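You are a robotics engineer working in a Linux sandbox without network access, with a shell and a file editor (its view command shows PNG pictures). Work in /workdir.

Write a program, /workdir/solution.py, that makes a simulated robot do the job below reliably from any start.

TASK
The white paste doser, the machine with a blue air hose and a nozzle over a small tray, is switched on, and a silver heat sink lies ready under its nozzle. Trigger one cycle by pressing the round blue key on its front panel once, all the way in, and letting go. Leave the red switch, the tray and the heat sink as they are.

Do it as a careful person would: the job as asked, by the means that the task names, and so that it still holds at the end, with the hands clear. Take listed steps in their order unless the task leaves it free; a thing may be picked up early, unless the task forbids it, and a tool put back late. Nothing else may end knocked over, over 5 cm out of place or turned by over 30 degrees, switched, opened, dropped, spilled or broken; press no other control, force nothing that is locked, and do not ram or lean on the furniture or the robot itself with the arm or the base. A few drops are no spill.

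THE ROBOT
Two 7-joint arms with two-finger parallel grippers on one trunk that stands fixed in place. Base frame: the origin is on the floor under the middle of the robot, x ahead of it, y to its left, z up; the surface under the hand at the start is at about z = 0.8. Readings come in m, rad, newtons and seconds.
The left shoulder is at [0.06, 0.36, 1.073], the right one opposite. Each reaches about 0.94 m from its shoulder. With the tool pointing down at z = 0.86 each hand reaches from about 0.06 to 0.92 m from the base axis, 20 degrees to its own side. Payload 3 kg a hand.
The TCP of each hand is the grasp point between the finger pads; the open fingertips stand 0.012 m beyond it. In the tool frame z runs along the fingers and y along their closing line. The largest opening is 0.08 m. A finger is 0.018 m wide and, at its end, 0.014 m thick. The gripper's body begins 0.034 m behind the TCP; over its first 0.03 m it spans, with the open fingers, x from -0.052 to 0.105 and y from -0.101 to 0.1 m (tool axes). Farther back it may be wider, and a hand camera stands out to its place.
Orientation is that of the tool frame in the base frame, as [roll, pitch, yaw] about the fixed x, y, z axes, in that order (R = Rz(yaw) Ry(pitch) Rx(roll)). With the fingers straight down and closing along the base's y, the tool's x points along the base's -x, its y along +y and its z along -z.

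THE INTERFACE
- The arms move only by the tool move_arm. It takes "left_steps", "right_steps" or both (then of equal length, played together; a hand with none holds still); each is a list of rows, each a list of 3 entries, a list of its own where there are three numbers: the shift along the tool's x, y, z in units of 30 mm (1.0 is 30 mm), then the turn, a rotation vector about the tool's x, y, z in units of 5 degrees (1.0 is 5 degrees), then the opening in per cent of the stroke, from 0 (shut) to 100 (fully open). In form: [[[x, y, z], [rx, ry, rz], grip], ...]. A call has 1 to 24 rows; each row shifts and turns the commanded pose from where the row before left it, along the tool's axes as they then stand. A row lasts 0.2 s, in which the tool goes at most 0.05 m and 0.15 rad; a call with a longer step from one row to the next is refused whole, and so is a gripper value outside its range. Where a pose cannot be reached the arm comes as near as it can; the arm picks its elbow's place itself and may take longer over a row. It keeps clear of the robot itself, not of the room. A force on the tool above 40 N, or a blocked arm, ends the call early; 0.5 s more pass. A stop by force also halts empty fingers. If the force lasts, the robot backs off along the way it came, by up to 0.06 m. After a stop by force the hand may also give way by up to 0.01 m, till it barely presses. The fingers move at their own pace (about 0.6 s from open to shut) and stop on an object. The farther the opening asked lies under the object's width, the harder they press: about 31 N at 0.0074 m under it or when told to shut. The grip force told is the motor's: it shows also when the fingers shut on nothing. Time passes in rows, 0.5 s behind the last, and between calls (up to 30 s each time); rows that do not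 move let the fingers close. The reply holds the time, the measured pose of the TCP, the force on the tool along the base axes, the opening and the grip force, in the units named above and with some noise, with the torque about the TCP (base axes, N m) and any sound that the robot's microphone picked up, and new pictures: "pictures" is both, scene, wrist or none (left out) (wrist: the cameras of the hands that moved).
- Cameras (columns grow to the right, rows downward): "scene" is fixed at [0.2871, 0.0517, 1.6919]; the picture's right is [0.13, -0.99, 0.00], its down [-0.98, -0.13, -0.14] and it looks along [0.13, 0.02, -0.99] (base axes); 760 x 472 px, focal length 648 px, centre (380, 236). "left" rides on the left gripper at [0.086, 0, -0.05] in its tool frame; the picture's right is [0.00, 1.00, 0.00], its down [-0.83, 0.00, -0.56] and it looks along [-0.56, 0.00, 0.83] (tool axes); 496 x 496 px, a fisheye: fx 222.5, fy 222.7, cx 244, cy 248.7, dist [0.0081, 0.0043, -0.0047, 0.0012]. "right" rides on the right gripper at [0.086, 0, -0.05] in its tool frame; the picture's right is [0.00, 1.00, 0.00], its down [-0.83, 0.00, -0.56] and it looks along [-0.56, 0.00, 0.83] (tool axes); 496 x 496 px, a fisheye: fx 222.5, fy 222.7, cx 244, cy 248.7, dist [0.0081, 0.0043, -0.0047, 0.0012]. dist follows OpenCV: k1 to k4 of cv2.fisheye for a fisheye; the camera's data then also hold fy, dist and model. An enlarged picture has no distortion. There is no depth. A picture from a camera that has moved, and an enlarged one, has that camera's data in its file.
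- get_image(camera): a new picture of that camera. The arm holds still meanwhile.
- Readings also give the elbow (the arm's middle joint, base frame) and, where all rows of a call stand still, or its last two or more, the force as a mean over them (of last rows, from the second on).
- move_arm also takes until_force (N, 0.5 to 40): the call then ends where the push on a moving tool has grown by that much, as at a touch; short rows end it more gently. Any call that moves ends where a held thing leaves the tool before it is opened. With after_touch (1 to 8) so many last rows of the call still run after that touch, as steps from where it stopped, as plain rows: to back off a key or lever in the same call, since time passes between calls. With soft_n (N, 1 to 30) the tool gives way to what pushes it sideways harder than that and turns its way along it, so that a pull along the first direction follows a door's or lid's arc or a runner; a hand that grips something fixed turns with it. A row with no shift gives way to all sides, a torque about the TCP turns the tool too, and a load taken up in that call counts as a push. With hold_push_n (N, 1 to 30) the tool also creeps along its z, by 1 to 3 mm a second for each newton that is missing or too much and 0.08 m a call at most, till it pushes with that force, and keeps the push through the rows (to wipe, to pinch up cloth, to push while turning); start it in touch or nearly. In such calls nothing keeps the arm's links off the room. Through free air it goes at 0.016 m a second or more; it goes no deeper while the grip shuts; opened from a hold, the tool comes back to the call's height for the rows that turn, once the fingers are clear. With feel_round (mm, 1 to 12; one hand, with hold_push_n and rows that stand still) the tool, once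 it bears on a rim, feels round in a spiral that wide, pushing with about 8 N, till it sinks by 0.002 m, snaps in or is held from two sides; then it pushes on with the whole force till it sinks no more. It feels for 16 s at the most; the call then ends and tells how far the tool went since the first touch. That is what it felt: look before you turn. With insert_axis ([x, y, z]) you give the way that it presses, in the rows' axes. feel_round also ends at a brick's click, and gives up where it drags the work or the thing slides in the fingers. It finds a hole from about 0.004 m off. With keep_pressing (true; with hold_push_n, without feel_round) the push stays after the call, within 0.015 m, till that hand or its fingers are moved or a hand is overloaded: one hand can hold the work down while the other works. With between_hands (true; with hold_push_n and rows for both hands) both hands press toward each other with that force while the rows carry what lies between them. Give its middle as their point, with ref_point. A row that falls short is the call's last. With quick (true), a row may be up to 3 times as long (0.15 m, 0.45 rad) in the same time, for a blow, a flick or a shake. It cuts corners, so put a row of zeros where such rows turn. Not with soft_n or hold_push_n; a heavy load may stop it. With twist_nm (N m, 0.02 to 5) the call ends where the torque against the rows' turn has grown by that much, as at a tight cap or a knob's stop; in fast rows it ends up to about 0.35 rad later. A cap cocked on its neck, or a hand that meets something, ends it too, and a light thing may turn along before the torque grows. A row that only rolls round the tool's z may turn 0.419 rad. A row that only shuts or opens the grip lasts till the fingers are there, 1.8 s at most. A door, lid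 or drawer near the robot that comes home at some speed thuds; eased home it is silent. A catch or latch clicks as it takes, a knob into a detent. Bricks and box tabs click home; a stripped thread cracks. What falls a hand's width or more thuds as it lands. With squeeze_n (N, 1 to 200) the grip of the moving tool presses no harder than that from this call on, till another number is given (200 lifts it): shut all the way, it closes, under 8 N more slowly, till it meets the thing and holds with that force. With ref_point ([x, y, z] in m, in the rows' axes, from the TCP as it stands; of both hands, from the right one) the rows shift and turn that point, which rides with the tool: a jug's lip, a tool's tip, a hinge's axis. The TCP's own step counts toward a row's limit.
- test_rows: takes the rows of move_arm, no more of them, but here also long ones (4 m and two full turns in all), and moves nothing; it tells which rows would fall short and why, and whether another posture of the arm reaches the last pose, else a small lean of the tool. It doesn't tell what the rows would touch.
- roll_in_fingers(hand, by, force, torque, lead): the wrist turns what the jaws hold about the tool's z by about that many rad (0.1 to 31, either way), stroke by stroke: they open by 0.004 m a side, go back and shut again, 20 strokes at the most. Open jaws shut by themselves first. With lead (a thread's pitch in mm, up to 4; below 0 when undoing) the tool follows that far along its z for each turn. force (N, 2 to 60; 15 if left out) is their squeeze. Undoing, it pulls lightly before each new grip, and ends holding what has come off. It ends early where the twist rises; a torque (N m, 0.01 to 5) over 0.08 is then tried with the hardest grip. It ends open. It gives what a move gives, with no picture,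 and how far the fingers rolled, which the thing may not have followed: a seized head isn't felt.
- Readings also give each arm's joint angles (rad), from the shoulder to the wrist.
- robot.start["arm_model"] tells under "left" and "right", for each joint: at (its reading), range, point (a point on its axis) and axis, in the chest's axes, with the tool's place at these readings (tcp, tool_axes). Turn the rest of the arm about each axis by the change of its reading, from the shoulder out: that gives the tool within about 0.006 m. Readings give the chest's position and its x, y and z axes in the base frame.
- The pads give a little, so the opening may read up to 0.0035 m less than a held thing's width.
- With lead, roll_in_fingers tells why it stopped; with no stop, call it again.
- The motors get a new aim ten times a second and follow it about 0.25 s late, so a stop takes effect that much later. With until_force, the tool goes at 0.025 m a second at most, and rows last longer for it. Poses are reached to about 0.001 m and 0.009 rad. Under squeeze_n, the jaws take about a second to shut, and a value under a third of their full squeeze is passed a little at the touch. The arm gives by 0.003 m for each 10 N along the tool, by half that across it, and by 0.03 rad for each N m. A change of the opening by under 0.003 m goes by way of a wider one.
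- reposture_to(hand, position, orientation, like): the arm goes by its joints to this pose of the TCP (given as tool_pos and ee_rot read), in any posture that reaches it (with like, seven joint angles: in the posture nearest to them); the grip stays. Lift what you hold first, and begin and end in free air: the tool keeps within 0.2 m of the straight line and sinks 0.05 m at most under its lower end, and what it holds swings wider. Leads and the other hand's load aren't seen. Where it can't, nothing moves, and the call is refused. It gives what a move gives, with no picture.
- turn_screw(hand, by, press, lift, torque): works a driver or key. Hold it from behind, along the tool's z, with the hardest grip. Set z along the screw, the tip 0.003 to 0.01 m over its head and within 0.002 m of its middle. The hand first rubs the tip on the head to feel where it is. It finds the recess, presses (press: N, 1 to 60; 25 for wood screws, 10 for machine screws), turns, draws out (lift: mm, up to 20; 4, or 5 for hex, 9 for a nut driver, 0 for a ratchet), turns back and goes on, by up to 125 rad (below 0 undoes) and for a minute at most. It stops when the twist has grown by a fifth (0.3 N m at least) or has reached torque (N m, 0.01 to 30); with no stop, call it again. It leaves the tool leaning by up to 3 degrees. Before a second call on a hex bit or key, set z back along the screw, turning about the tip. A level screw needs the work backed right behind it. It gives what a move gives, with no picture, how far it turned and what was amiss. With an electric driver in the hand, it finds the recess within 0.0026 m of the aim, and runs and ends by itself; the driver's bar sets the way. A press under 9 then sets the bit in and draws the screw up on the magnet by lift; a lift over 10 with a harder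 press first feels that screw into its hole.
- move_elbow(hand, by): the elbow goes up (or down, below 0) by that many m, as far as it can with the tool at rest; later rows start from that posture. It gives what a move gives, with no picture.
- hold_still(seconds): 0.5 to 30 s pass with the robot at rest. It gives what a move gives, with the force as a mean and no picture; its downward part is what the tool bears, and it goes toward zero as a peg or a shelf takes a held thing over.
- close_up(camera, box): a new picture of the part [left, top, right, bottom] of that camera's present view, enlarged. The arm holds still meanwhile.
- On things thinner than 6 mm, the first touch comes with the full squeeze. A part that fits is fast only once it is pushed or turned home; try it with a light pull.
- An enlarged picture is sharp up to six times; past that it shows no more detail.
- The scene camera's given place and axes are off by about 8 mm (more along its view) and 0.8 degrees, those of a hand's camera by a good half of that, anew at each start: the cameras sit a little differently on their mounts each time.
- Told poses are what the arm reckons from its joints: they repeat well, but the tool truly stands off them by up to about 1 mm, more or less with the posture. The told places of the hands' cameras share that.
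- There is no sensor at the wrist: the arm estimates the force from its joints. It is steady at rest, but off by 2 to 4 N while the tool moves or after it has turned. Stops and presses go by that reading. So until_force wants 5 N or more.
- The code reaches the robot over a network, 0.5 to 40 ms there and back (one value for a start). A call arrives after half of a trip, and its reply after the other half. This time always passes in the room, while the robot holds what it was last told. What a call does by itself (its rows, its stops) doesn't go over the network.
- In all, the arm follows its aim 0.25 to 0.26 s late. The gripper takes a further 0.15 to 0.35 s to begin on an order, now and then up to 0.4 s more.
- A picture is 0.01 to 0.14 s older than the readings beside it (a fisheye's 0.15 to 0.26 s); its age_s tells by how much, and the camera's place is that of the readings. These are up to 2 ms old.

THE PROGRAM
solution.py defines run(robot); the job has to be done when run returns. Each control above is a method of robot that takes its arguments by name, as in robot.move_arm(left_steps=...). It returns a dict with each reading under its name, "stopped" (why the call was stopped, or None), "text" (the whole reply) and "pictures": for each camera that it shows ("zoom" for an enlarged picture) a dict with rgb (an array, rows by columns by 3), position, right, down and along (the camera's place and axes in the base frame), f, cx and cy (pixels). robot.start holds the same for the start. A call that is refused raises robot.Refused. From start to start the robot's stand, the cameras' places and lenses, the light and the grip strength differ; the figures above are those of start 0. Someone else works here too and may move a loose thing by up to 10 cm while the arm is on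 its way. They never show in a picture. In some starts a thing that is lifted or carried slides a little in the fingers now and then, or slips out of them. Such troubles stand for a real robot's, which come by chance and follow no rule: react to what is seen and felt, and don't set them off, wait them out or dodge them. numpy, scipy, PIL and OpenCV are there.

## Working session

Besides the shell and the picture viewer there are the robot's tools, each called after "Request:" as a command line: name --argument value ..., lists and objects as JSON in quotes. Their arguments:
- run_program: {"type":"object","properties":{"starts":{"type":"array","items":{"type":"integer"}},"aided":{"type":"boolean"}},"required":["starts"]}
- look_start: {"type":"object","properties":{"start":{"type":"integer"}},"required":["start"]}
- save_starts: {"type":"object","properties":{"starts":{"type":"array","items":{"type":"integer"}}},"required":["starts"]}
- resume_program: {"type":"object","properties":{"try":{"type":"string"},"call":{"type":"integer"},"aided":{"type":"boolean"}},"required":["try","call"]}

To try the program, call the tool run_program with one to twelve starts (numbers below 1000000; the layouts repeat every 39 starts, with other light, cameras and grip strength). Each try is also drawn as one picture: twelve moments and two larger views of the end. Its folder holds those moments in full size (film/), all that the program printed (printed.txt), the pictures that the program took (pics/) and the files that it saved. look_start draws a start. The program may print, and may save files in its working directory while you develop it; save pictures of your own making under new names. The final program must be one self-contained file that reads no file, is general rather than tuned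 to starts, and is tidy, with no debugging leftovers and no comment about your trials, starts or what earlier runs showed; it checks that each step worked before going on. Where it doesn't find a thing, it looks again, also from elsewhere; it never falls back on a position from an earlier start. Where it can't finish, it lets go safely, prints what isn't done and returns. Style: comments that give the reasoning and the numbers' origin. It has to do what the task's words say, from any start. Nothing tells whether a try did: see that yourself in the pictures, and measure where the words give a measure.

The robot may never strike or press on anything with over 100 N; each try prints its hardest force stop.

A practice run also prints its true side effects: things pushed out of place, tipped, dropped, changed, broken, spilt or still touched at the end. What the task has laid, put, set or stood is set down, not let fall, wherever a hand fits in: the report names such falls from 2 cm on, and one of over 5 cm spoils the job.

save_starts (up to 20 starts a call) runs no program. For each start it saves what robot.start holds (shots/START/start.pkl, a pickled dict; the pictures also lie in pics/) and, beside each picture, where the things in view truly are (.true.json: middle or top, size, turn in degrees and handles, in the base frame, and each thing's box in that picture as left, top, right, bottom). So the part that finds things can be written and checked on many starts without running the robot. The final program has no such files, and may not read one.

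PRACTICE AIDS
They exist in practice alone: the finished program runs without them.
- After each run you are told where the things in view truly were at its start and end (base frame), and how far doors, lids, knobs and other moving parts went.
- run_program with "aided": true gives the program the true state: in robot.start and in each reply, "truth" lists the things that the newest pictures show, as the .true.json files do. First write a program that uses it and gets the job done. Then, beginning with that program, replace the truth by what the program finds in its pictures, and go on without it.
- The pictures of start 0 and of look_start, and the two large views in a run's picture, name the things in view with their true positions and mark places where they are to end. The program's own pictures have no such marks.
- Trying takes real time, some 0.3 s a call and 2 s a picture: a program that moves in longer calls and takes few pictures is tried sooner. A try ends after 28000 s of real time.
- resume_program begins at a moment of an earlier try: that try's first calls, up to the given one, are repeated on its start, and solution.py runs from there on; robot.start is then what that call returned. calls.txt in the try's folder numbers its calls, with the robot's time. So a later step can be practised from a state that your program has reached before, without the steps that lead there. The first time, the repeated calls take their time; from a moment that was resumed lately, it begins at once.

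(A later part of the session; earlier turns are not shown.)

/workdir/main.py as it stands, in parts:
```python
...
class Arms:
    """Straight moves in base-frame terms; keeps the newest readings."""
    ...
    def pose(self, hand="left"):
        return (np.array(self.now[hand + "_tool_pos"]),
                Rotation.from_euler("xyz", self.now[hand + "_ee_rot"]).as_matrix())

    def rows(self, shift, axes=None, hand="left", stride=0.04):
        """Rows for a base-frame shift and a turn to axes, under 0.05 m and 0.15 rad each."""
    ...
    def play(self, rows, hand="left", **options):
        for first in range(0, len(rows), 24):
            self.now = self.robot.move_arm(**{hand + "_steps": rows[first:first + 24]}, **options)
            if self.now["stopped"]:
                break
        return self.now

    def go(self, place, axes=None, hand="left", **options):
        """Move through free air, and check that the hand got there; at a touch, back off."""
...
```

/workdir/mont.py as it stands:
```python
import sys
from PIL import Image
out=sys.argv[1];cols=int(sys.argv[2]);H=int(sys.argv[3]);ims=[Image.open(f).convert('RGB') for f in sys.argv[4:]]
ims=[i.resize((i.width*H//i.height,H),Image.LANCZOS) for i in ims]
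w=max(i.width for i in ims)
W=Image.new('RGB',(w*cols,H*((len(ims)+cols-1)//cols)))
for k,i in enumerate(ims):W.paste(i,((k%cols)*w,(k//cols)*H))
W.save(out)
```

Request:
run_program --starts '[390021,429024,468025,507026,546029,585031,624032,663035,702036]'

```text
start 390021: the program ran to its end; ended at 37 s after 40 calls; force stops 0; side effects: none; picture: runs/016_start390021/film.png
truly, at the start (base frame, m): paste doser dose key middle [0.534, 0.035, 0.848], slid to -0.0 (shut 0.0, open 0.005); paste doser power switch middle [0.533, -0.013, 0.85], turned to 7.0 degrees (shut -7.0, open 7.0); paste doser slide tray middle [0.626, 0.09, 0.897], slid to 0.0 (shut 0.0, open 0.16); heat sink middle [0.66, 0.09, 0.915], turned 90.0 degrees; press-fit header middle [0.378, 0.369, 0.825], slid to 0.0 (shut 0.0, open 0.005); transistor module middle [0.36, -0.21, 0.813], turned -87.0 degrees; header card middle [0.36, 0.41, 0.814], turned -93.0 degrees; copper wire spool middle [0.718, -0.344, 0.957], turned -90.0 degrees; coil winder spindle middle [0.62, -0.41, 0.939], turned to -0.0 degrees (shut 0.0, open 360.0); coil winder spool turntable middle [0.718, -0.344, 0.936], turned to 0.0 degrees (shut 0.0, open 360.0); bobbin middle [0.37, -0.33, 0.817], turned -84.0 degrees; coil winder zero key middle [0.534, -0.47, 0.86], slid to -0.0 (shut 0.0, open 0.005); arbor press ram middle [0.63, 0.67, 1.007], slid to -0.0 (shut 0.0, open 0.055); arbor press slide tray middle [0.601, 0.67, 0.877], slid to 0.0 (shut 0.0, open 0.17); coil winder crank middle [0.64, -0.557, 0.949], turned to -0.0 degrees (shut 0.0, open 360.0)
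truly, at the end (base frame, m): paste doser dose key middle [0.534, 0.035, 0.848], slid to -0.0 (shut 0.0, open 0.005); paste doser power switch middle [0.533, -0.013, 0.85], turned to 7.0 degrees (shut -7.0, open 7.0); paste doser slide tray middle [0.626, 0.09, 0.897], slid to 0.0 (shut 0.0, open 0.16); transistor module middle [0.36, -0.21, 0.813], turned -87.0 degrees; coil winder spindle middle [0.62, -0.41, 0.939], turned to -0.0 degrees (shut 0.0, open 360.0); heat sink middle [0.66, 0.09, 0.915], turned 90.0 degrees; coil winder zero key middle [0.534, -0.47, 0.86], slid to -0.0 (shut 0.0, open 0.005); bobbin middle [0.37, -0.33, 0.817], turned -84.0 degrees; coil winder crank middle [0.64, -0.557, 0.949], turned to -0.0 degrees (shut 0.0, open 360.0); wiping cloth middle [0.373, -0.552, 0.801], its own corners [[0.277, -0.467, 0.803], [0.287, -0.643, 0.801], [0.464, -0.635, 0.801], [0.454, -0.458, 0.801]], 100% lying open; copper wire spool middle [0.718, -0.344, 0.957], turned -90.0 degrees; coil winder spool turntable middle [0.718, -0.344, 0.936], turned to 0.0 degrees (shut 0.0, open 360.0); press-fit header middle [0.378, 0.369, 0.825], slid to 0.0 (shut 0.0, open 0.005); header card middle [0.36, 0.41, 0.814], turned -93.0 degrees
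truly, parts that move: paste doser dose key slides from 0 (shut) to 5 (open) mm: -0 at the start, -0 to 5 on the way, -0 at the end; paste doser power switch turns from -7 (shut) to 7 (open) degrees: 7 at the start, 7 to 7 on the way, 7 at the end; paste doser slide tray slides from 0 (shut) to 160 (open) mm: 0 at the start, 0 to 0 on the way, 0 at the end; press-fit header slides from 0 (shut) to 5 (open) mm: 0 at the start, 0 to 0 on the way, 0 at the end; coil winder spindle turns from 0 (shut) to 360 (open) degrees: -0 at the start, -0 to -0 on the way, -0 at the end; coil winder spool turntable turns from 0 (shut) to 360 (open) degrees: 0 at the start, 0 to 0 on the way, 0 at the end; coil winder zero key slides from 0 (shut) to 5 (open) mm: -0 at the start, -0 to -0 on the way, -0 at the end; arbor press ram slides from 0 (shut) to 55 (open) mm: -0 at the start, -0 to -0 on the way, -0 at the end
Done: the blue key was pressed once, to its stop, and let go.

start 429024: the program ran to its end; ended at 41 s after 40 calls; force stops 0; side effects: none; picture: runs/016_start429024/film.png
truly, at the start (base frame, m): paste doser dose key middle [0.584, 0.035, 0.848], slid to -0.0 (shut 0.0, open 0.005); paste doser power switch middle [0.583, -0.013, 0.85], turned to 7.0 degrees (shut -7.0, open 7.0); copper wire spool middle [0.768, -0.344, 0.957], turned -90.0 degrees; coil winder spool turntable middle [0.768, -0.344, 0.936], turned to 0.0 degrees (shut 0.0, open 360.0); paste doser slide tray middle [0.676, 0.09, 0.897], slid to 0.0 (shut 0.0, open 0.16); heat sink middle [0.71, 0.09, 0.915], turned 90.0 degrees; coil winder spindle middle [0.67, -0.41, 0.939], turned to -0.0 degrees (shut 0.0, open 360.0); press-fit header middle [0.428,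 0.369, 0.825], slid to 0.0 (shut 0.0, open 0.005); transistor module middle [0.41, -0.21, 0.813], turned -87.0 degrees; header card middle [0.41, 0.41, 0.814], turned -93.0 degrees; bobbin middle [0.42, -0.33, 0.817], turned -84.0 degrees; arbor press ram middle [0.68, 0.67, 1.007], slid to -0.0 (shut 0.0, open 0.055); coil winder zero key middle [0.584, -0.47, 0.86], slid to -0.0 (shut 0.0, open 0.005); arbor press slide tray middle [0.652, 0.67, 0.877], slid to 0.0 (shut 0.0, open 0.17)
truly, at the end (base frame, m): paste doser dose key middle [0.584, 0.035, 0.848], slid to -0.0 (shut 0.0, open 0.005); paste doser power switch middle [0.583, -0.013, 0.85], turned to 7.0 degrees (shut -7.0, open 7.0); paste doser slide tray middle [0.676, 0.09, 0.897], slid to 0.0 (shut 0.0, open 0.16); transistor module middle [0.41, -0.21, 0.813], turned -87.0 degrees; heat sink middle [0.71, 0.09, 0.915], turned 90.0 degrees; bobbin middle [0.42, -0.33, 0.817], turned -84.0 degrees; coil winder spindle middle [0.67, -0.41, 0.939], turned to -0.0 degrees (shut 0.0, open 360.0); coil winder zero key middle [0.584, -0.47, 0.86], slid to -0.0 (shut 0.0, open 0.005); wiping cloth middle [0.423, -0.552, 0.801], its own corners [[0.327, -0.467, 0.803], [0.337, -0.644, 0.801], [0.514, -0.635, 0.801], [0.504, -0.458, 0.801]], 100% lying open; coil winder crank middle [0.69, -0.558, 0.949], turned to -0.0 degrees (shut 0.0, open 360.0); press-fit header middle [0.428, 0.369, 0.825], slid to 0.0 (shut 0.0, open 0.005); copper wire spool middle [0.768, -0.344, 0.957], turned -90.0 degrees; coil winder spool turntable middle [0.768, -0.344, 0.936], turned to 0.0 degrees (shut 0.0, open 360.0); header card middle [0.41, 0.41, 0.814], turned -93.0 degrees
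truly, parts that move: paste doser dose key slides from 0 (shut) to 5 (open) mm: -0 at the start, -0 to 5 on the way, -0 at the end; paste doser power switch turns from -7 (shut) to 7 (open) degrees: 7 at the start, 7 to 7 on the way, 7 at the end; coil winder spool turntable turns from 0 (shut) to 360 (open) degrees: 0 at the start, 0 to 0 on the way, 0 at the end; paste doser slide tray slides from 0 (shut) to 160 (open) mm: 0 at the start, 0 to 0 on the way, 0 at the end; coil winder spindle turns from 0 (shut) to 360 (open) degrees: -0 at the start, -0 to -0 on the way, -0 at the end; press-fit header slides from 0 (shut) to 5 (open) mm: 0 at the start, 0 to 0 on the way, 0 at the end; arbor press ram slides from 0 (shut) to 55 (open) mm: -0 at the start, -0 to -0 on the way, -0 at the end; coil winder zero key slides from 0 (shut) to 5 (open) mm: -0 at the start, -0 to -0 on the way, -0 at the end
Done: the blue key was pressed once, to its stop, and let go.

start 468025: the program ran to its end; ended at 36 s after 40 calls; force stops 0; side effects: none; picture: runs/016_start468025/film.png
truly, at the start (base frame, m): paste doser dose key middle [0.534, 0.035, 0.848], slid to -0.0 (shut 0.0, open 0.005); paste doser slide tray middle [0.626, 0.09, 0.897], slid to 0.0 (shut 0.0, open 0.16); heat sink middle [0.66, 0.09, 0.915], turned 90.0 degrees; paste doser power switch middle [0.533, -0.013, 0.85], turned to 7.0 degrees (shut -7.0, open 7.0); transistor module middle [0.36, -0.21, 0.813], turned -87.0 degrees; press-fit header middle [0.378, 0.369, 0.825], slid to 0.0 (shut 0.0, open 0.005); copper wire spool middle [0.718, -0.344, 0.957], turned -90.0 degrees; coil winder spindle middle [0.62, -0.41, 0.939], turned to -0.0 degrees (shut 0.0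, open 360.0); coil winder spool turntable middle [0.718, -0.344, 0.936], turned to 0.0 degrees (shut 0.0, open 360.0); bobbin middle [0.37, -0.33, 0.817], turned -84.0 degrees; header card middle [0.36, 0.41, 0.814], turned -93.0 degrees; coil winder zero key middle [0.534, -0.47, 0.86], slid to -0.0 (shut 0.0, open 0.005)
truly, at the end (base frame, m): paste doser dose key middle [0.534, 0.035, 0.848], slid to -0.0 (shut 0.0, open 0.005); paste doser power switch middle [0.533, -0.013, 0.85], turned to 7.0 degrees (shut -7.0, open 7.0); paste doser slide tray middle [0.626, 0.09, 0.897], slid to 0.0 (shut 0.0, open 0.16); transistor module middle [0.36, -0.21, 0.813], turned -87.0 degrees; coil winder spindle middle [0.62, -0.41, 0.939], turned to -0.0 degrees (shut 0.0, open 360.0); heat sink middle [0.66, 0.09, 0.915], turned 90.0 degrees; coil winder zero key middle [0.534, -0.47, 0.86], slid to -0.0 (shut 0.0, open 0.005); bobbin middle [0.37, -0.33, 0.817], turned -84.0 degrees; coil winder crank middle [0.64, -0.557, 0.949], turned to -0.0 degrees (shut 0.0, open 360.0); wiping cloth middle [0.373, -0.552, 0.801], its own corners [[0.277, -0.467, 0.803], [0.287, -0.643, 0.801], [0.464, -0.635, 0.801], [0.454, -0.458, 0.801]], 100% lying open; copper wire spool middle [0.718, -0.344, 0.957], turned -90.0 degrees; coil winder spool turntable middle [0.718, -0.344, 0.936], turned to 0.0 degrees (shut 0.0, open 360.0); press-fit header middle [0.378, 0.369, 0.825], slid to 0.0 (shut 0.0, open 0.005); header card middle [0.36, 0.41, 0.814], turned -93.0 degrees
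truly, parts that move: paste doser dose key slides from 0 (shut) to 5 (open) mm: -0 at the start, -0 to 5 on the way, -0 at the end; paste doser slide tray slides from 0 (shut) to 160 (open) mm: 0 at the start, 0 to 0 on the way, 0 at the end; paste doser power switch turns from -7 (shut) to 7 (open) degrees: 7 at the start, 7 to 7 on the way, 7 at the end; press-fit header slides from 0 (shut) to 5 (open) mm: 0 at the start, 0 to 0 on the way, 0 at the end; coil winder spindle turns from 0 (shut) to 360 (open) degrees: -0 at the start, -0 to -0 on the way, -0 at the end; coil winder spool turntable turns from 0 (shut) to 360 (open) degrees: 0 at the start, 0 to 0 on the way, 0 at the end; coil winder zero key slides from 0 (shut) to 5 (open) mm: -0 at the start, -0 to -0 on the way, -0 at the end; coil winder crank turns from 0 (shut) to 360 (open) degrees: -0 at the start, -0 to -0 on the way, -0 at the end
Done: the blue key was pressed once, to its stop, and let go.

start 507026: the program ran to its end; ended at 37 s after 40 calls; force stops 0; side effects: none; picture: runs/016_start507026/film.png
truly, at the start (base frame, m): paste doser dose key middle [0.584, 0.035, 0.848], slid to -0.0 (shut 0.0, open 0.005); paste doser slide tray middle [0.676, 0.09, 0.897], slid to 0.0 (shut 0.0, open 0.16); heat sink middle [0.71, 0.09, 0.915], turned 90.0 degrees; coil winder spindle middle [0.67, -0.41, 0.939], turned to -0.0 degrees (shut 0.0, open 360.0); press-fit header middle [0.428, 0.369, 0.825], slid to 0.0 (shut 0.0, open 0.005); copper wire spool middle [0.768, -0.344, 0.957], turned -90.0 degrees; paste doser power switch middle [0.583, -0.013, 0.85], turned to 7.0 degrees (shut -7.0, open 7.0); coil winder spool turntable middle [0.768, -0.344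, 0.936], turned to 0.0 degrees (shut 0.0, open 360.0); transistor module middle [0.41, -0.21, 0.813], turned -87.0 degrees; bobbin middle [0.42, -0.33, 0.817], turned -84.0 degrees; header card middle [0.41, 0.41, 0.814], turned -93.0 degrees; coil winder zero key middle [0.584, -0.47, 0.86], slid to -0.0 (shut 0.0, open 0.005); coil winder crank middle [0.69, -0.558, 0.949], turned to -0.0 degrees (shut 0.0, open 360.0); wiping cloth middle [0.423, -0.552, 0.801], its own corners [[0.327, -0.467, 0.803], [0.337, -0.644, 0.801], [0.514, -0.635, 0.801], [0.504, -0.458, 0.801]], 100% lying open
truly, at the end (base frame, m): paste doser dose key middle [0.584, 0.035, 0.848], slid to -0.0 (shut 0.0, open 0.005); paste doser power switch middle [0.583, -0.013, 0.85], turned to 7.0 degrees (shut -7.0, open 7.0); paste doser slide tray middle [0.676, 0.09, 0.897], slid to 0.0 (shut 0.0, open 0.16); transistor module middle [0.41, -0.21, 0.813], turned -87.0 degrees; heat sink middle [0.71, 0.09, 0.915], turned 90.0 degrees; bobbin middle [0.42, -0.33, 0.817], turned -84.0 degrees; coil winder spindle middle [0.67, -0.41, 0.939], turned to -0.0 degrees (shut 0.0, open 360.0); coil winder zero key middle [0.584, -0.47, 0.86], slid to -0.0 (shut 0.0, open 0.005); wiping cloth middle [0.423, -0.552, 0.801], its own corners [[0.327, -0.467, 0.803], [0.337, -0.644, 0.801], [0.514, -0.635, 0.801], [0.504, -0.458, 0.801]], 100% lying open; coil winder crank middle [0.69, -0.558, 0.949], turned to -0.0 degrees (shut 0.0, open 360.0); press-fit header middle [0.428, 0.369, 0.825], slid to 0.0 (shut 0.0, open 0.005); copper wire spool middle [0.768, -0.344, 0.957], turned -90.0 degrees; coil winder spool turntable middle [0.768, -0.344, 0.936], turned to 0.0 degrees (shut 0.0, open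 360.0); header card middle [0.41, 0.41, 0.814], turned -93.0 degrees
truly, parts that move: paste doser dose key slides from 0 (shut) to 5 (open) mm: -0 at the start, -0 to 5 on the way, -0 at the end; paste doser slide tray slides from 0 (shut) to 160 (open) mm: 0 at the start, 0 to 0 on the way, 0 at the end; coil winder spindle turns from 0 (shut) to 360 (open) degrees: -0 at the start, -0 to -0 on the way, -0 at the end; press-fit header slides from 0 (shut) to 5 (open) mm: 0 at the start, 0 to 0 on the way, 0 at the end; paste doser power switch turns from -7 (shut) to 7 (open) degrees: 7 at the start, 7 to 7 on the way, 7 at the end; coil winder spool turntable turns from 0 (shut) to 360 (open) degrees: 0 at the start, 0 to 0 on the way, 0 at the end; coil winder zero key slides from 0 (shut) to 5 (open) mm: -0 at the start, -0 to -0 on the way, -0 at the end; coil winder crank turns from 0 (shut) to 360 (open) degrees: -0 at the start, -0 to -0 on the way, -0 at the end
Done: the blue key was pressed once, to its stop, and let go.

start 546029: the program ran to its end; ended at 37 s after 40 calls; force stops 0; side effects: none; picture: runs/016_start546029/film.png
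truly, at the start (base frame, m): paste doser dose key middle [0.584, 0.035, 0.848], slid to -0.0 (shut 0.0, open 0.005); arbor press lever middle [0.677, 0.551, 1.178], turned to -0.0 degrees (shut 0.0, open 75.0); coil winder spindle middle [0.67, -0.41, 0.939], turned to -0.0 degrees (shut 0.0, open 360.0); transistor module middle [0.41, -0.21, 0.813], turned -87.0 degrees; bobbin middle [0.42, -0.33, 0.817], turned -84.0 degrees; copper wire spool middle [0.768, -0.344, 0.957], turned -90.0 degrees; coil winder spool turntable middle [0.768, -0.344, 0.936], turned to 0.0 degrees (shut 0.0, open 360.0); paste doser power switch middle [0.583, -0.013, 0.85], turned to 7.0 degrees (shut -7.0, open 7.0); press-fit header middle [0.428, 0.369, 0.825], slid to 0.0 (shut 0.0, open 0.005); coil winder zero key middle [0.584, -0.47, 0.86], slid to -0.0 (shut 0.0, open 0.005); header card middle [0.41, 0.41, 0.814], turned -93.0 degrees; paste doser slide tray middle [0.676, 0.09, 0.897], slid to 0.0 (shut 0.0, open 0.16); heat sink middle [0.71, 0.09, 0.915], turned 90.0 degrees; arbor press ram middle [0.68, 0.67, 1.007], slid to -0.0 (shut 0.0, open 0.055); coil winder crank middle [0.69, -0.558, 0.949], turned to -0.0 degrees (shut 0.0, open 360.0); arbor press slide tray middle [0.652, 0.67, 0.877], slid to 0.0 (shut 0.0, open 0.17)
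truly, at the end (base frame, m): paste doser dose key middle [0.584, 0.035, 0.848], slid to -0.0 (shut 0.0, open 0.005); paste doser power switch middle [0.583, -0.013, 0.85], turned to 7.0 degrees (shut -7.0, open 7.0); paste doser slide tray middle [0.676, 0.09, 0.897], slid to 0.0 (shut 0.0, open 0.16); transistor module middle [0.41, -0.21, 0.813], turned -87.0 degrees; heat sink middle [0.71, 0.09, 0.915], turned 90.0 degrees; bobbin middle [0.42, -0.33, 0.817], turned -84.0 degrees; coil winder spindle middle [0.67, -0.41, 0.939], turned to -0.0 degrees (shut 0.0, open 360.0); coil winder zero key middle [0.584, -0.47, 0.86], slid to -0.0 (shut 0.0, open 0.005); wiping cloth middle [0.423, -0.552, 0.801], its own corners [[0.327, -0.467, 0.803], [0.337, -0.644, 0.801], [0.514, -0.635, 0.801], [0.504, -0.458, 0.801]], 100% lying open; coil winder crank middle [0.69, -0.558, 0.949], turned to -0.0 degrees (shut 0.0, open 360.0); press-fit header middle [0.428, 0.369, 0.825], slid to 0.0 (shut 0.0, open 0.005); copper wire spool middle [0.768, -0.344, 0.957], turned -90.0 degrees; coil winder spool turntable middle [0.768, -0.344, 0.936], turned to 0.0 degrees (shut 0.0, open 360.0); header card middle [0.41, 0.41, 0.814], turned -93.0 degrees
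truly, parts that move: paste doser dose key slides from 0 (shut) to 5 (open) mm: -0 at the start, -0 to 5 on the way, -0 at the end; arbor press lever turns from 0 (shut) to 75 (open) degrees: -0 at the start, -0 to -0 on the way, -0 at the end; coil winder spindle turns from 0 (shut) to 360 (open) degrees: -0 at the start, -0 to -0 on the way, -0 at the end; coil winder spool turntable turns from 0 (shut) to 360 (open) degrees: 0 at the start, 0 to 0 on the way, 0 at the end; paste doser power switch turns from -7 (shut) to 7 (open) degrees: 7 at the start, 7 to 7 on the way, 7 at the end; press-fit header slides from 0 (shut) to 5 (open) mm: 0 at the start, 0 to 0 on the way, 0 at the end; coil winder zero key slides from 0 (shut) to 5 (open) mm: -0 at the start, -0 to -0 on the way, -0 at the end; paste doser slide tray slides from 0 (shut) to 160 (open) mm: 0 at the start, 0 to 0 on the way, 0 at the end
Done: the blue key was pressed once, to its stop, and let go.

start 585031: the program ran to its end; ended at 35 s after 40 calls; force stops 0; side effects: none; picture: runs/016_start585031/film.png
truly, at the start (base frame, m): paste doser dose key middle [0.584, 0.035, 0.848], slid to -0.0 (shut 0.0, open 0.005); transistor module middle [0.41, -0.21, 0.813], turned -87.0 degrees; press-fit header middle [0.428, 0.369, 0.825], slid to 0.0 (shut 0.0, open 0.005); bobbin middle [0.42, -0.33, 0.817], turned -84.0 degrees; coil winder spindle middle [0.67, -0.41, 0.939], turned to -0.0 degrees (shut 0.0, open 360.0); header card middle [0.41, 0.41, 0.814], turned -93.0 degrees; paste doser power switch middle [0.583, -0.013, 0.85], turned to 7.0 degrees (shut -7.0, open 7.0); copper wire spool middle [0.768, -0.344, 0.957], turned -90.0 degrees; paste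 doser slide tray middle [0.676, 0.09, 0.897], slid to 0.0 (shut 0.0, open 0.16); coil winder spool turntable middle [0.768, -0.344, 0.936], turned to 0.0 degrees (shut 0.0, open 360.0); coil winder zero key middle [0.584, -0.47, 0.86], slid to -0.0 (shut 0.0, open 0.005); heat sink middle [0.71, 0.09, 0.915], turned 90.0 degrees; coil winder crank middle [0.69, -0.557, 0.949], turned to -0.0 degrees (shut 0.0, open 360.0); arbor press ram middle [0.68, 0.67, 1.007], slid to -0.0 (shut 0.0, open 0.055); wiping cloth middle [0.423, -0.552, 0.801], its own corners [[0.327, -0.467, 0.803], [0.337, -0.643, 0.801], [0.514, -0.634, 0.801], [0.504, -0.458, 0.801]], 100% lying open; arbor press slide tray middle [0.651, 0.67, 0.877], slid to 0.0 (shut 0.0, open 0.17)
truly, at the end (base frame, m): paste doser dose key middle [0.584, 0.035, 0.848], slid to -0.0 (shut 0.0, open 0.005); paste doser power switch middle [0.583, -0.013, 0.85], turned to 7.0 degrees (shut -7.0, open 7.0); paste doser slide tray middle [0.676, 0.09, 0.897], slid to 0.0 (shut 0.0, open 0.16); transistor module middle [0.41, -0.21, 0.813], turned -87.0 degrees; heat sink middle [0.71, 0.09, 0.915], turned 90.0 degrees; bobbin middle [0.42, -0.33, 0.817], turned -84.0 degrees; coil winder spindle middle [0.67, -0.41, 0.939], turned to -0.0 degrees (shut 0.0, open 360.0); coil winder zero key middle [0.584, -0.47, 0.86], slid to -0.0 (shut 0.0, open 0.005); wiping cloth middle [0.423, -0.552, 0.801], its own corners [[0.327, -0.467, 0.803], [0.337, -0.643, 0.801], [0.514, -0.634, 0.801], [0.504, -0.458, 0.801]], 100% lying open; coil winder crank middle [0.69, -0.557, 0.949], turned to -0.0 degrees (shut 0.0, open 360.0); press-fit header middle [0.428, 0.369, 0.825], slid to 0.0 (shut 0.0, open 0.005);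 copper wire spool middle [0.768, -0.344, 0.957], turned -90.0 degrees; coil winder spool turntable middle [0.768, -0.344, 0.936], turned to 0.0 degrees (shut 0.0, open 360.0); header card middle [0.41, 0.41, 0.814], turned -93.0 degrees
truly, parts that move: paste doser dose key slides from 0 (shut) to 5 (open) mm: -0 at the start, -0 to 5 on the way, -0 at the end; press-fit header slides from 0 (shut) to 5 (open) mm: 0 at the start, 0 to 0 on the way, 0 at the end; coil winder spindle turns from 0 (shut) to 360 (open) degrees: -0 at the start, -0 to -0 on the way, -0 at the end; paste doser power switch turns from -7 (shut) to 7 (open) degrees: 7 at the start, 7 to 7 on the way, 7 at the end; paste doser slide tray slides from 0 (shut) to 160 (open) mm: 0 at the start, 0 to 0 on the way, 0 at the end; coil winder spool turntable turns from 0 (shut) to 360 (open) degrees: 0 at the start, 0 to 0 on the way, 0 at the end; coil winder zero key slides from 0 (shut) to 5 (open) mm: -0 at the start, -0 to -0 on the way, -0 at the end; coil winder crank turns from 0 (shut) to 360 (open) degrees: -0 at the start, -0 to -0 on the way, -0 at the end
Done: the blue key was pressed once, to its stop, and let go.

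start 624032: the program ran to its end; ended at 38 s after 40 calls; force stops 0; side effects: none; picture: runs/016_start624032/film.png
truly, at the start (base frame, m): paste doser dose key middle [0.584, 0.035, 0.848], slid to -0.0 (shut 0.0, open 0.005); press-fit header middle [0.428, 0.369, 0.825], slid to 0.0 (shut 0.0, open 0.005); copper wire spool middle [0.768, -0.344, 0.957], turned -90.0 degrees; coil winder spool turntable middle [0.768, -0.344, 0.936], turned to 0.0 degrees (shut 0.0, open 360.0); header card middle [0.41, 0.41, 0.814], turned -93.0 degrees; paste doser slide tray middle [0.676, 0.09, 0.897], slid to 0.0 (shut 0.0, open 0.16); paste doser power switch middle [0.583, -0.013, 0.85], turned to 7.0 degrees (shut -7.0, open 7.0); coil winder spindle middle [0.67, -0.41, 0.939], turned to -0.0 degrees (shut 0.0, open 360.0); heat sink middle [0.71, 0.09, 0.915], turned 90.0 degrees; transistor module middle [0.41, -0.21, 0.813], turned -87.0 degrees; bobbin middle [0.42, -0.33, 0.817], turned -84.0 degrees; coil winder zero key middle [0.584, -0.47, 0.86], slid to -0.0 (shut 0.0, open 0.005); coil winder crank middle [0.69, -0.557, 0.949], turned to -0.0 degrees (shut 0.0, open 360.0)
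truly, at the end (base frame, m): paste doser dose key middle [0.584, 0.035, 0.848], slid to -0.0 (shut 0.0, open 0.005); paste doser power switch middle [0.583, -0.013, 0.85], turned to 7.0 degrees (shut -7.0, open 7.0); paste doser slide tray middle [0.676, 0.09, 0.897], slid to 0.0 (shut 0.0, open 0.16); transistor module middle [0.41, -0.21, 0.813], turned -87.0 degrees; heat sink middle [0.71, 0.09, 0.915], turned 90.0 degrees; bobbin middle [0.42, -0.33, 0.817], turned -84.0 degrees; coil winder spindle middle [0.67, -0.41, 0.939], turned to -0.0 degrees (shut 0.0, open 360.0); coil winder zero key middle [0.584, -0.47, 0.86], slid to -0.0 (shut 0.0, open 0.005); wiping cloth middle [0.423, -0.552, 0.801], its own corners [[0.327, -0.467, 0.803], [0.337, -0.643, 0.801], [0.514, -0.634, 0.801], [0.504, -0.458, 0.801]], 100% lying open; coil winder crank middle [0.69, -0.557, 0.949], turned to -0.0 degrees (shut 0.0, open 360.0); press-fit header middle [0.428, 0.369, 0.825], slid to 0.0 (shut 0.0, open 0.005); copper wire spool middle [0.768, -0.344, 0.957], turned -90.0 degrees; coil winder spool turntable middle [0.768, -0.344, 0.936], turned to 0.0 degrees (shut 0.0, open 360.0); header card middle [0.41, 0.41, 0.814], turned -93.0 degrees
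truly, parts that move: paste doser dose key slides from 0 (shut) to 5 (open) mm: -0 at the start, -0 to 5 on the way, -0 at the end; press-fit header slides from 0 (shut) to 5 (open) mm: 0 at the start, 0 to 0 on the way, 0 at the end; coil winder spool turntable turns from 0 (shut) to 360 (open) degrees: 0 at the start, 0 to 0 on the way, 0 at the end; paste doser slide tray slides from 0 (shut) to 160 (open) mm: 0 at the start, 0 to 0 on the way, 0 at the end; paste doser power switch turns from -7 (shut) to 7 (open) degrees: 7 at the start, 7 to 7 on the way, 7 at the end; coil winder spindle turns from 0 (shut) to 360 (open) degrees: -0 at the start, -0 to -0 on the way, -0 at the end; coil winder zero key slides from 0 (shut) to 5 (open) mm: -0 at the start, -0 to -0 on the way, -0 at the end; coil winder crank turns from 0 (shut) to 360 (open) degrees: -0 at the start, -0 to -0 on the way, -0 at the end
Done: the blue key was pressed once, to its stop, and let go.

start 663035: the program ran to its end; ended at 38 s after 40 calls; force stops 0; side effects: none; picture: runs/016_start663035/film.png
truly, at the start (base frame, m): paste doser dose key middle [0.584, 0.035, 0.848], slid to -0.0 (shut 0.0, open 0.005); copper wire spool middle [0.768, -0.344, 0.957], turned -90.0 degrees; coil winder spool turntable middle [0.768, -0.344, 0.936], turned to 0.0 degrees (shut 0.0, open 360.0); press-fit header middle [0.428, 0.369, 0.825], slid to 0.0 (shut 0.0, open 0.005); coil winder spindle middle [0.67, -0.41, 0.939], turned to -0.0 degrees (shut 0.0, open 360.0); paste doser power switch middle [0.583, -0.013, 0.85], turned to 7.0 degrees (shut -7.0, open 7.0); header card middle [0.41, 0.41, 0.814], turned -93.0 degrees; paste doser slide tray middle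 [0.676, 0.09, 0.897], slid to 0.0 (shut 0.0, open 0.16); transistor module middle [0.41, -0.21, 0.813], turned -87.0 degrees; heat sink middle [0.71, 0.09, 0.915], turned 90.0 degrees; bobbin middle [0.42, -0.33, 0.817], turned -84.0 degrees; coil winder zero key middle [0.584, -0.47, 0.86], slid to -0.0 (shut 0.0, open 0.005); coil winder crank middle [0.69, -0.557, 0.949], turned to -0.0 degrees (shut 0.0, open 360.0); arbor press ram middle [0.68, 0.67, 1.007], slid to -0.0 (shut 0.0, open 0.055); arbor press slide tray middle [0.651, 0.67, 0.877], slid to 0.0 (shut 0.0, open 0.17)
truly, at the end (base frame, m): paste doser dose key middle [0.584, 0.035, 0.848], slid to -0.0 (shut 0.0, open 0.005); paste doser power switch middle [0.583, -0.013, 0.85], turned to 7.0 degrees (shut -7.0, open 7.0); paste doser slide tray middle [0.676, 0.09, 0.897], slid to 0.0 (shut 0.0, open 0.16); transistor module middle [0.41, -0.21, 0.813], turned -87.0 degrees; heat sink middle [0.71, 0.09, 0.915], turned 90.0 degrees; bobbin middle [0.42, -0.33, 0.817], turned -84.0 degrees; coil winder spindle middle [0.67, -0.41, 0.939], turned to -0.0 degrees (shut 0.0, open 360.0); coil winder zero key middle [0.584, -0.47, 0.86], slid to -0.0 (shut 0.0, open 0.005); wiping cloth middle [0.423, -0.552, 0.801], its own corners [[0.327, -0.467, 0.803], [0.337, -0.643, 0.801], [0.514, -0.634, 0.801], [0.504, -0.458, 0.801]], 100% lying open; coil winder crank middle [0.69, -0.557, 0.949], turned to -0.0 degrees (shut 0.0, open 360.0); press-fit header middle [0.428, 0.369, 0.825], slid to 0.0 (shut 0.0, open 0.005); copper wire spool middle [0.768, -0.344, 0.957], turned -90.0 degrees; coil winder spool turntable middle [0.768, -0.344, 0.936], turned to 0.0 degrees (shut 0.0, open 360.0);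 header card middle [0.41, 0.41, 0.814], turned -93.0 degrees
truly, parts that move: paste doser dose key slides from 0 (shut) to 5 (open) mm: -0 at the start, -0 to 5 on the way, -0 at the end; coil winder spool turntable turns from 0 (shut) to 360 (open) degrees: 0 at the start, 0 to 0 on the way, 0 at the end; press-fit header slides from 0 (shut) to 5 (open) mm: 0 at the start, 0 to 0 on the way, 0 at the end; coil winder spindle turns from 0 (shut) to 360 (open) degrees: -0 at the start, -0 to -0 on the way, -0 at the end; paste doser power switch turns from -7 (shut) to 7 (open) degrees: 7 at the start, 7 to 7 on the way, 7 at the end; paste doser slide tray slides from 0 (shut) to 160 (open) mm: 0 at the start, 0 to 0 on the way, 0 at the end; coil winder zero key slides from 0 (shut) to 5 (open) mm: -0 at the start, -0 to -0 on the way, -0 at the end; coil winder crank turns from 0 (shut) to 360 (open) degrees: -0 at the start, -0 to -0 on the way, -0 at the end
Done: the blue key was pressed once, to its stop, and let go.

start 702036: the program ran to its end; ended at 37 s after 40 calls; force stops 0; side effects: none; picture: runs/016_start702036/film.png
truly, at the start (base frame, m): paste doser dose key middle [0.584, 0.035, 0.848], slid to -0.0 (shut 0.0, open 0.005); copper wire spool middle [0.768, -0.344, 0.957], turned -90.0 degrees; coil winder spool turntable middle [0.768, -0.344, 0.936], turned to 0.0 degrees (shut 0.0, open 360.0); coil winder spindle middle [0.67, -0.41, 0.939], turned to -0.0 degrees (shut 0.0, open 360.0); paste doser slide tray middle [0.676, 0.09, 0.897], slid to 0.0 (shut 0.0, open 0.16); heat sink middle [0.71, 0.09, 0.915], turned 90.0 degrees; press-fit header middle [0.428, 0.369, 0.825], slid to 0.0 (shut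 0.0, open 0.005); paste doser power switch middle [0.583, -0.013, 0.85], turned to 7.0 degrees (shut -7.0, open 7.0); header card middle [0.41, 0.41, 0.814], turned -93.0 degrees; coil winder zero key middle [0.584, -0.47, 0.86], slid to -0.0 (shut 0.0, open 0.005); transistor module middle [0.41, -0.21, 0.813], turned -87.0 degrees; bobbin middle [0.42, -0.33, 0.817], turned -84.0 degrees; coil winder crank middle [0.69, -0.557, 0.949], turned to -0.0 degrees (shut 0.0, open 360.0); arbor press ram middle [0.68, 0.67, 1.007], slid to -0.0 (shut 0.0, open 0.055); arbor press slide tray middle [0.651, 0.67, 0.877], slid to 0.0 (shut 0.0, open 0.17)
truly, at the end (base frame, m): paste doser dose key middle [0.584, 0.035, 0.848], slid to -0.0 (shut 0.0, open 0.005); paste doser power switch middle [0.583, -0.013, 0.85], turned to 7.0 degrees (shut -7.0, open 7.0); paste doser slide tray middle [0.676, 0.09, 0.897], slid to 0.0 (shut 0.0, open 0.16); transistor module middle [0.41, -0.21, 0.813], turned -87.0 degrees; heat sink middle [0.71, 0.09, 0.915], turned 90.0 degrees; bobbin middle [0.42, -0.33, 0.817], turned -84.0 degrees; coil winder spindle middle [0.67, -0.41, 0.939], turned to -0.0 degrees (shut 0.0, open 360.0); coil winder zero key middle [0.584, -0.47, 0.86], slid to -0.0 (shut 0.0, open 0.005); wiping cloth middle [0.423, -0.552, 0.801], its own corners [[0.327, -0.467, 0.803], [0.337, -0.643, 0.801], [0.514, -0.634, 0.801], [0.504, -0.458, 0.801]], 100% lying open; coil winder crank middle [0.69, -0.557, 0.949], turned to -0.0 degrees (shut 0.0, open 360.0); press-fit header middle [0.428, 0.369, 0.825], slid to 0.0 (shut 0.0, open 0.005); copper wire spool middle [0.768, -0.344, 0.957], turned -90.0 degrees; coil winder spool turntable middle [0.768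, -0.344, 0.936], turned to 0.0 degrees (shut 0.0, open 360.0); header card middle [0.41, 0.41, 0.814], turned -93.0 degrees
truly, parts that move: paste doser dose key slides from 0 (shut) to 5 (open) mm: -0 at the start, -0 to 5 on the way, -0 at the end; coil winder spool turntable turns from 0 (shut) to 360 (open) degrees: 0 at the start, 0 to 0 on the way, 0 at the end; coil winder spindle turns from 0 (shut) to 360 (open) degrees: -0 at the start, -0 to -0 on the way, -0 at the end; paste doser slide tray slides from 0 (shut) to 160 (open) mm: 0 at the start, 0 to 0 on the way, 0 at the end; press-fit header slides from 0 (shut) to 5 (open) mm: 0 at the start, 0 to 0 on the way, 0 at the end; paste doser power switch turns from -7 (shut) to 7 (open) degrees: 7 at the start, 7 to 7 on the way, 7 at the end; coil winder zero key slides from 0 (shut) to 5 (open) mm: -0 at the start, -0 to -0 on the way, -0 at the end; coil winder crank turns from 0 (shut) to 360 (open) degrees: -0 at the start, -0 to -0 on the way, -0 at the end
Done: the blue key was pressed once, to its stop, and let go.
```

```bash
cd /workdir && cp main.py main_v2.py && cat main.py wrap.py > solution.py; tail -9 runs/015_start234015/calls.txt; f=$(ls runs/015_start234015/pics/*left.png | tail -2); g=$(ls runs/015_start156009/pics/*left.png | tail -2); python3 mont.py odd.png 4 496 $f $g
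```

```text
32 27.4 s move_arm
33 29.5 s move_arm
34 30.5 s hold_still
35 32.5 s move_arm
36 34.1 s move_arm
37 35.0 s move_arm
38 36.0 s hold_still
39 36.0 s get_image
40 37.1 s move_arm
```

View /workdir/odd.png

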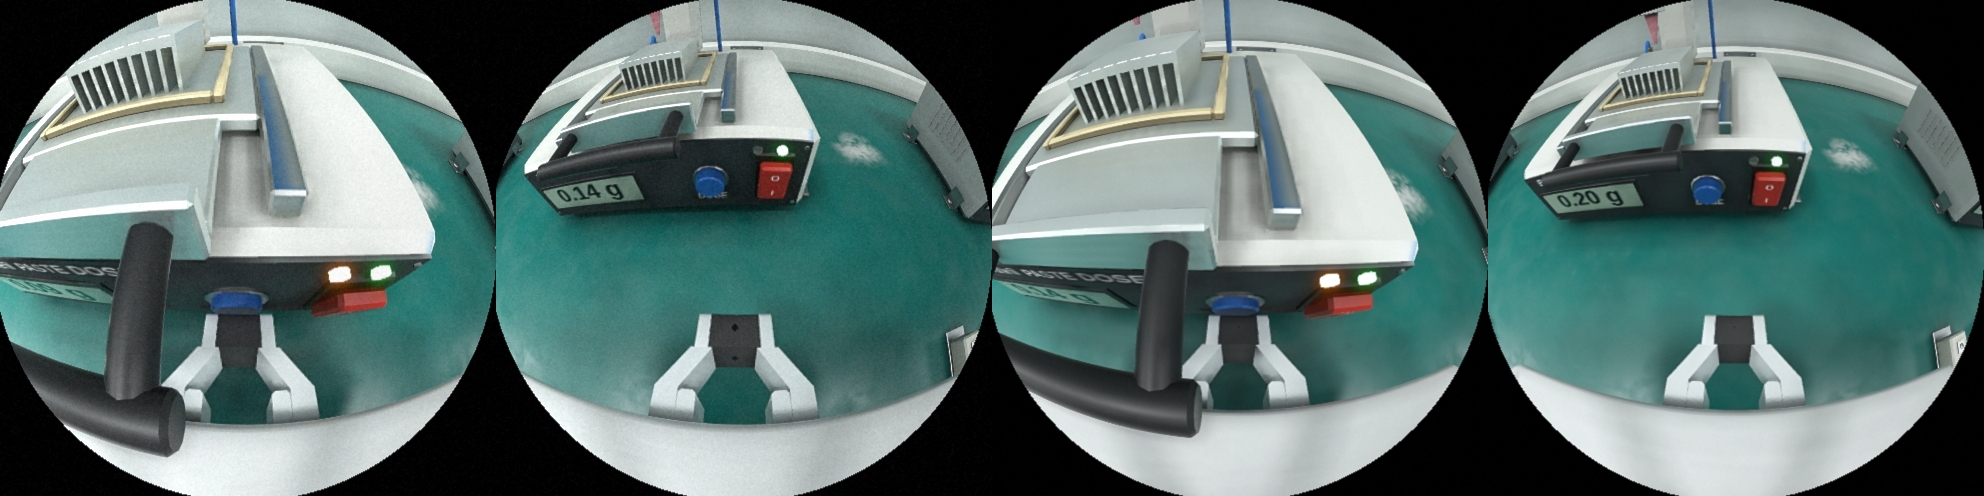

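Request:
run_program --starts '[234015]'

```text
start 234015: the program ran to its end; ended at 37 s after 40 calls; force stops 0; side effects: none; picture: runs/017_start234015/film.png
truly, at the start (base frame, m): paste doser dose key middle [0.584, 0.085, 0.848], slid to -0.0 (shut 0.0, open 0.005); press-fit header middle [0.428, 0.419, 0.825], slid to 0.0 (shut 0.0, open 0.005); paste doser power switch middle [0.583, 0.037, 0.85], turned to 7.0 degrees (shut -7.0, open 7.0); copper wire spool middle [0.768, -0.294, 0.957], turned -90.0 degrees; coil winder spindle middle [0.67, -0.36, 0.939], turned to -0.0 degrees (shut 0.0, open 360.0); header card middle [0.41, 0.46, 0.814], turned -93.0 degrees; transistor module middle [0.41, -0.16, 0.813], turned -87.0 degrees; coil winder spool turntable middle [0.768, -0.294, 0.936], turned to 0.0 degrees (shut 0.0, open 360.0); bobbin middle [0.42, -0.28, 0.817], turned -84.0 degrees; paste doser slide tray middle [0.676, 0.14, 0.897], slid to 0.0 (shut 0.0, open 0.16); heat sink middle [0.71, 0.14, 0.915], turned 90.0 degrees; coil winder zero key middle [0.584, -0.42, 0.86], slid to -0.0 (shut 0.0, open 0.005); coil winder crank middle [0.69, -0.507, 0.949], turned to -0.0 degrees (shut 0.0, open 360.0)
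truly, at the end (base frame, m): paste doser dose key middle [0.584, 0.085, 0.848], slid to -0.0 (shut 0.0, open 0.005); paste doser power switch middle [0.583, 0.037, 0.85], turned to 7.0 degrees (shut -7.0, open 7.0); paste doser slide tray middle [0.676, 0.14, 0.897], slid to 0.0 (shut 0.0, open 0.16); transistor module middle [0.41, -0.16, 0.813], turned -87.0 degrees; heat sink middle [0.71, 0.14, 0.915], turned 90.0 degrees; coil winder zero key middle [0.584, -0.42, 0.86], slid to -0.0 (shut 0.0, open 0.005); bobbin middle [0.42, -0.28, 0.817], turned -84.0 degrees; coil winder spindle middle [0.67, -0.36, 0.939], turned to -0.0 degrees (shut 0.0, open 360.0); wiping cloth middle [0.423, -0.502, 0.801], its own corners [[0.327, -0.417, 0.803], [0.337, -0.593, 0.801], [0.514, -0.584, 0.801], [0.504, -0.408, 0.801]], 100% lying open; coil winder crank middle [0.69, -0.507, 0.949], turned to -0.0 degrees (shut 0.0, open 360.0); press-fit header middle [0.428, 0.419, 0.825], slid to 0.0 (shut 0.0, open 0.005); copper wire spool middle [0.768, -0.294, 0.957], turned -90.0 degrees; coil winder spool turntable middle [0.768, -0.294, 0.936], turned to 0.0 degrees (shut 0.0, open 360.0); header card middle [0.41, 0.46, 0.814], turned -93.0 degrees
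truly, parts that move: paste doser dose key slides from 0 (shut) to 5 (open) mm: -0 at the start, -0 to 5 on the way, -0 at the end; press-fit header slides from 0 (shut) to 5 (open) mm: 0 at the start, 0 to 0 on the way, 0 at the end; paste doser power switch turns from -7 (shut) to 7 (open) degrees: 7 at the start, 7 to 7 on the way, 7 at the end; coil winder spindle turns from 0 (shut) to 360 (open) degrees: -0 at the start, -0 to -0 on the way, -0 at the end; coil winder spool turntable turns from 0 (shut) to 360 (open) degrees: 0 at the start, 0 to 0 on the way, 0 at the end; paste doser slide tray slides from 0 (shut) to 160 (open) mm: 0 at the start, 0 to 0 on the way, 0 at the end; coil winder zero key slides from 0 (shut) to 5 (open) mm: -0 at the start, -0 to -0 on the way, -0 at the end; coil winder crank turns from 0 (shut) to 360 (open) degrees: -0 at the start, -0 to -0 on the way, -0 at the end
Done: the blue key was pressed once, to its stop, and let go.
key_can 1; key_can 1; find_ke ([577.1, 86.8, 857.7], -0.7); camera_ [-7.0, 2.1, 4.2]; camera_ [-6.7, 1.8, 4.3]; camera_ [-6.9, 1.7, 4.1]; measure [578.0, 84.4, 848.8]; [t 32.0 [0.5676, 0.0849, 0.8492] F [-13.8, -0.8, 1.1] click None]; press_k [True, True]; dose_la False
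```

```bash
cd /workdir && cat main.py > solution.py && cat >> solution.py <<'EOF'

def run(robot):
    arms=Arms(robot);home=arms.pose()[0];into=np.array([1.,0,0]);rest=[[0.]*3,[0.]*3,0]
    for n,off in [(6,0),(6,0.001),(6,-0.001),(7,0),(7,0.001),(8,0),(8,0.001),(16,0),(16,0.001)]:
        arms.go(home+off*into);arms.now=robot.hold_still(seconds=0.5);t=arms.now['t']
        r=arms.play(arms.rows(0.03*into,stride=0.03/n+1e-6)+[rest])
        print('%.0f mm/s'%(150/n),'dt %.1f'%(r['t']-t),r['left_tool_pos'],r['left_force'],r.get('heard'),r['stopped'])
        arms.play(arms.rows(home-arms.pose()[0],stride=0.02))
EOF
```

```text
(no output)
```

Request:
resume_program --try "017_start234015" --call 34

```text
start 234015: the program ran to its end; ended at 76 s after 36 calls; force stops 1, the hardest at 40 N; side effects: none; picture: runs/018_start234015/film.png
truly, at the start (base frame, m): paste doser dose key middle [0.584, 0.085, 0.848], slid to -0.0 (shut 0.0, open 0.005); press-fit header middle [0.428, 0.419, 0.825], slid to 0.0 (shut 0.0, open 0.005); paste doser power switch middle [0.583, 0.037, 0.85], turned to 7.0 degrees (shut -7.0, open 7.0); copper wire spool middle [0.768, -0.294, 0.957], turned -90.0 degrees; coil winder spindle middle [0.67, -0.36, 0.939], turned to -0.0 degrees (shut 0.0, open 360.0); header card middle [0.41, 0.46, 0.814], turned -93.0 degrees; transistor module middle [0.41, -0.16, 0.813], turned -87.0 degrees; coil winder spool turntable middle [0.768, -0.294, 0.936], turned to 0.0 degrees (shut 0.0, open 360.0); bobbin middle [0.42, -0.28, 0.817], turned -84.0 degrees; paste doser slide tray middle [0.676, 0.14, 0.897], slid to 0.0 (shut 0.0, open 0.16); heat sink middle [0.71, 0.14, 0.915], turned 90.0 degrees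; coil winder zero key middle [0.584, -0.42, 0.86], slid to -0.0 (shut 0.0, open 0.005); coil winder crank middle [0.69, -0.507, 0.949], turned to -0.0 degrees (shut 0.0, open 360.0)
truly, at the end (base frame, m): paste doser dose key middle [0.584, 0.085, 0.848], slid to -0.0 (shut 0.0, open 0.005); paste doser power switch middle [0.583, 0.037, 0.85], turned to 7.0 degrees (shut -7.0, open 7.0); paste doser slide tray middle [0.676, 0.14, 0.897], slid to 0.0 (shut 0.0, open 0.16); heat sink middle [0.71, 0.14, 0.915], turned 90.0 degrees; transistor module middle [0.41, -0.16, 0.813], turned -87.0 degrees; coil winder zero key middle [0.584, -0.42, 0.86], slid to -0.0 (shut 0.0, open 0.005); bobbin middle [0.42, -0.28, 0.817], turned -84.0 degrees; coil winder spindle middle [0.67, -0.36, 0.939], turned to -0.0 degrees (shut 0.0, open 360.0); wiping cloth middle [0.423, -0.502, 0.801], its own corners [[0.327, -0.417, 0.803], [0.337, -0.593, 0.801], [0.514, -0.584, 0.801], [0.504, -0.408, 0.801]], 100% lying open; coil winder crank middle [0.69, -0.507, 0.949], turned to -0.0 degrees (shut 0.0, open 360.0); press-fit header middle [0.428, 0.419, 0.825], slid to 0.0 (shut 0.0, open 0.005); header card middle [0.41, 0.46, 0.814], turned -93.0 degrees; copper wire spool middle [0.768, -0.294, 0.957], turned -90.0 degrees; coil winder spool turntable middle [0.768, -0.294, 0.936], turned to 0.0 degrees (shut 0.0, open 360.0)
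truly, parts that move: paste doser dose key slides from 0 (shut) to 5 (open) mm: -0 at the start, -0 to 5 on the way, -0 at the end; press-fit header slides from 0 (shut) to 5 (open) mm: 0 at the start, 0 to 0 on the way, 0 at the end; paste doser power switch turns from -7 (shut) to 7 (open) degrees: 7 at the start, 7 to 7 on the way, 7 at the end; coil winder spindle turns from 0 (shut) to 360 (open) degrees: -0 at the start, -0 to -0 on the way, -0 at the end; coil winder spool turntable turns from 0 (shut) to 360 (open) degrees: 0 at the start, 0 to 0 on the way, 0 at the end; paste doser slide tray slides from 0 (shut) to 160 (open) mm: 0 at the start, 0 to 0 on the way, 0 at the end; coil winder zero key slides from 0 (shut) to 5 (open) mm: -0 at the start, -0 to -0 on the way, -0 at the end; coil winder crank turns from 0 (shut) to 360 (open) degrees: -0 at the start, -0 to -0 on the way, -0 at the end
25 mm/s dt 2.0 [0.5676, 0.0846, 0.8503] [-13.2, 0.9, 4.1] click None
25 mm/s dt 1.9 [0.5678, 0.0845, 0.8502] [-17.0, 1.8, 3.8] click None
25 mm/s dt 1.9 [0.5662, 0.0848, 0.8504] [-2.3, 0.9, -0.3] click stopped in row 7 (left hand): the force on the tool passed its limit at 40 N (the readings are from after the stop); the commanded pose is now the measured one
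21 mm/s dt 2.1 [0.5674, 0.0846, 0.8508] [-14.8, 1.3, 2.7] click None
21 mm/s dt 2.1 [0.5677, 0.0846, 0.8504] [-16.6, 1.0, 4.1] click None
19 mm/s dt 2.3 [0.5674, 0.0845, 0.8501] [-12.3, 2.0, 3.2] click None
19 mm/s dt 2.3 [0.5675, 0.0842, 0.85] [-17.0, 1.4, 3.9] click None
9 mm/s dt 3.9 [0.5676, 0.0841, 0.8508] [-14.2, 1.9, 2.5] click None
9 mm/s dt 3.9 [0.5677, 0.0851, 0.8507] [-18.4, 4.4, 4.2] click None
```

```bash
cd /workdir && cat main.py > solution.py && cat >> solution.py <<'EOF'

def run(robot):
    arms=Arms(robot);into=np.array([1.,0,0]);home,tool=arms.pose();home=home+0.010*into;rest=[[0.]*3,[0.]*3,0]
    rng=np.random.default_rng(0);R={4:[],5:[],13:[]}
    for k in range(25):
        off=rng.uniform(-0.001,0.001,3)
        for n in R:
            arms.go(home+off,tool);t=arms.now['t']
            r=arms.play(arms.rows(0.02*into,stride=0.02/n+1e-6)+[rest])
            R[n].append(bool(r['stopped']))
            if r['stopped']: print(k,'%.0f mm/s'%(100/n),(off*1000).round(1),'dt %.1f'%(r['t']-t),r['left_tool_pos'],r['stopped'][:17],r['stopped'][65:80])
    print({round(100/n):(sum(v),len(v)) for n,v in R.items()})
    arms.go(home-0.05*into)
EOF
```

```text
(no output)
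```

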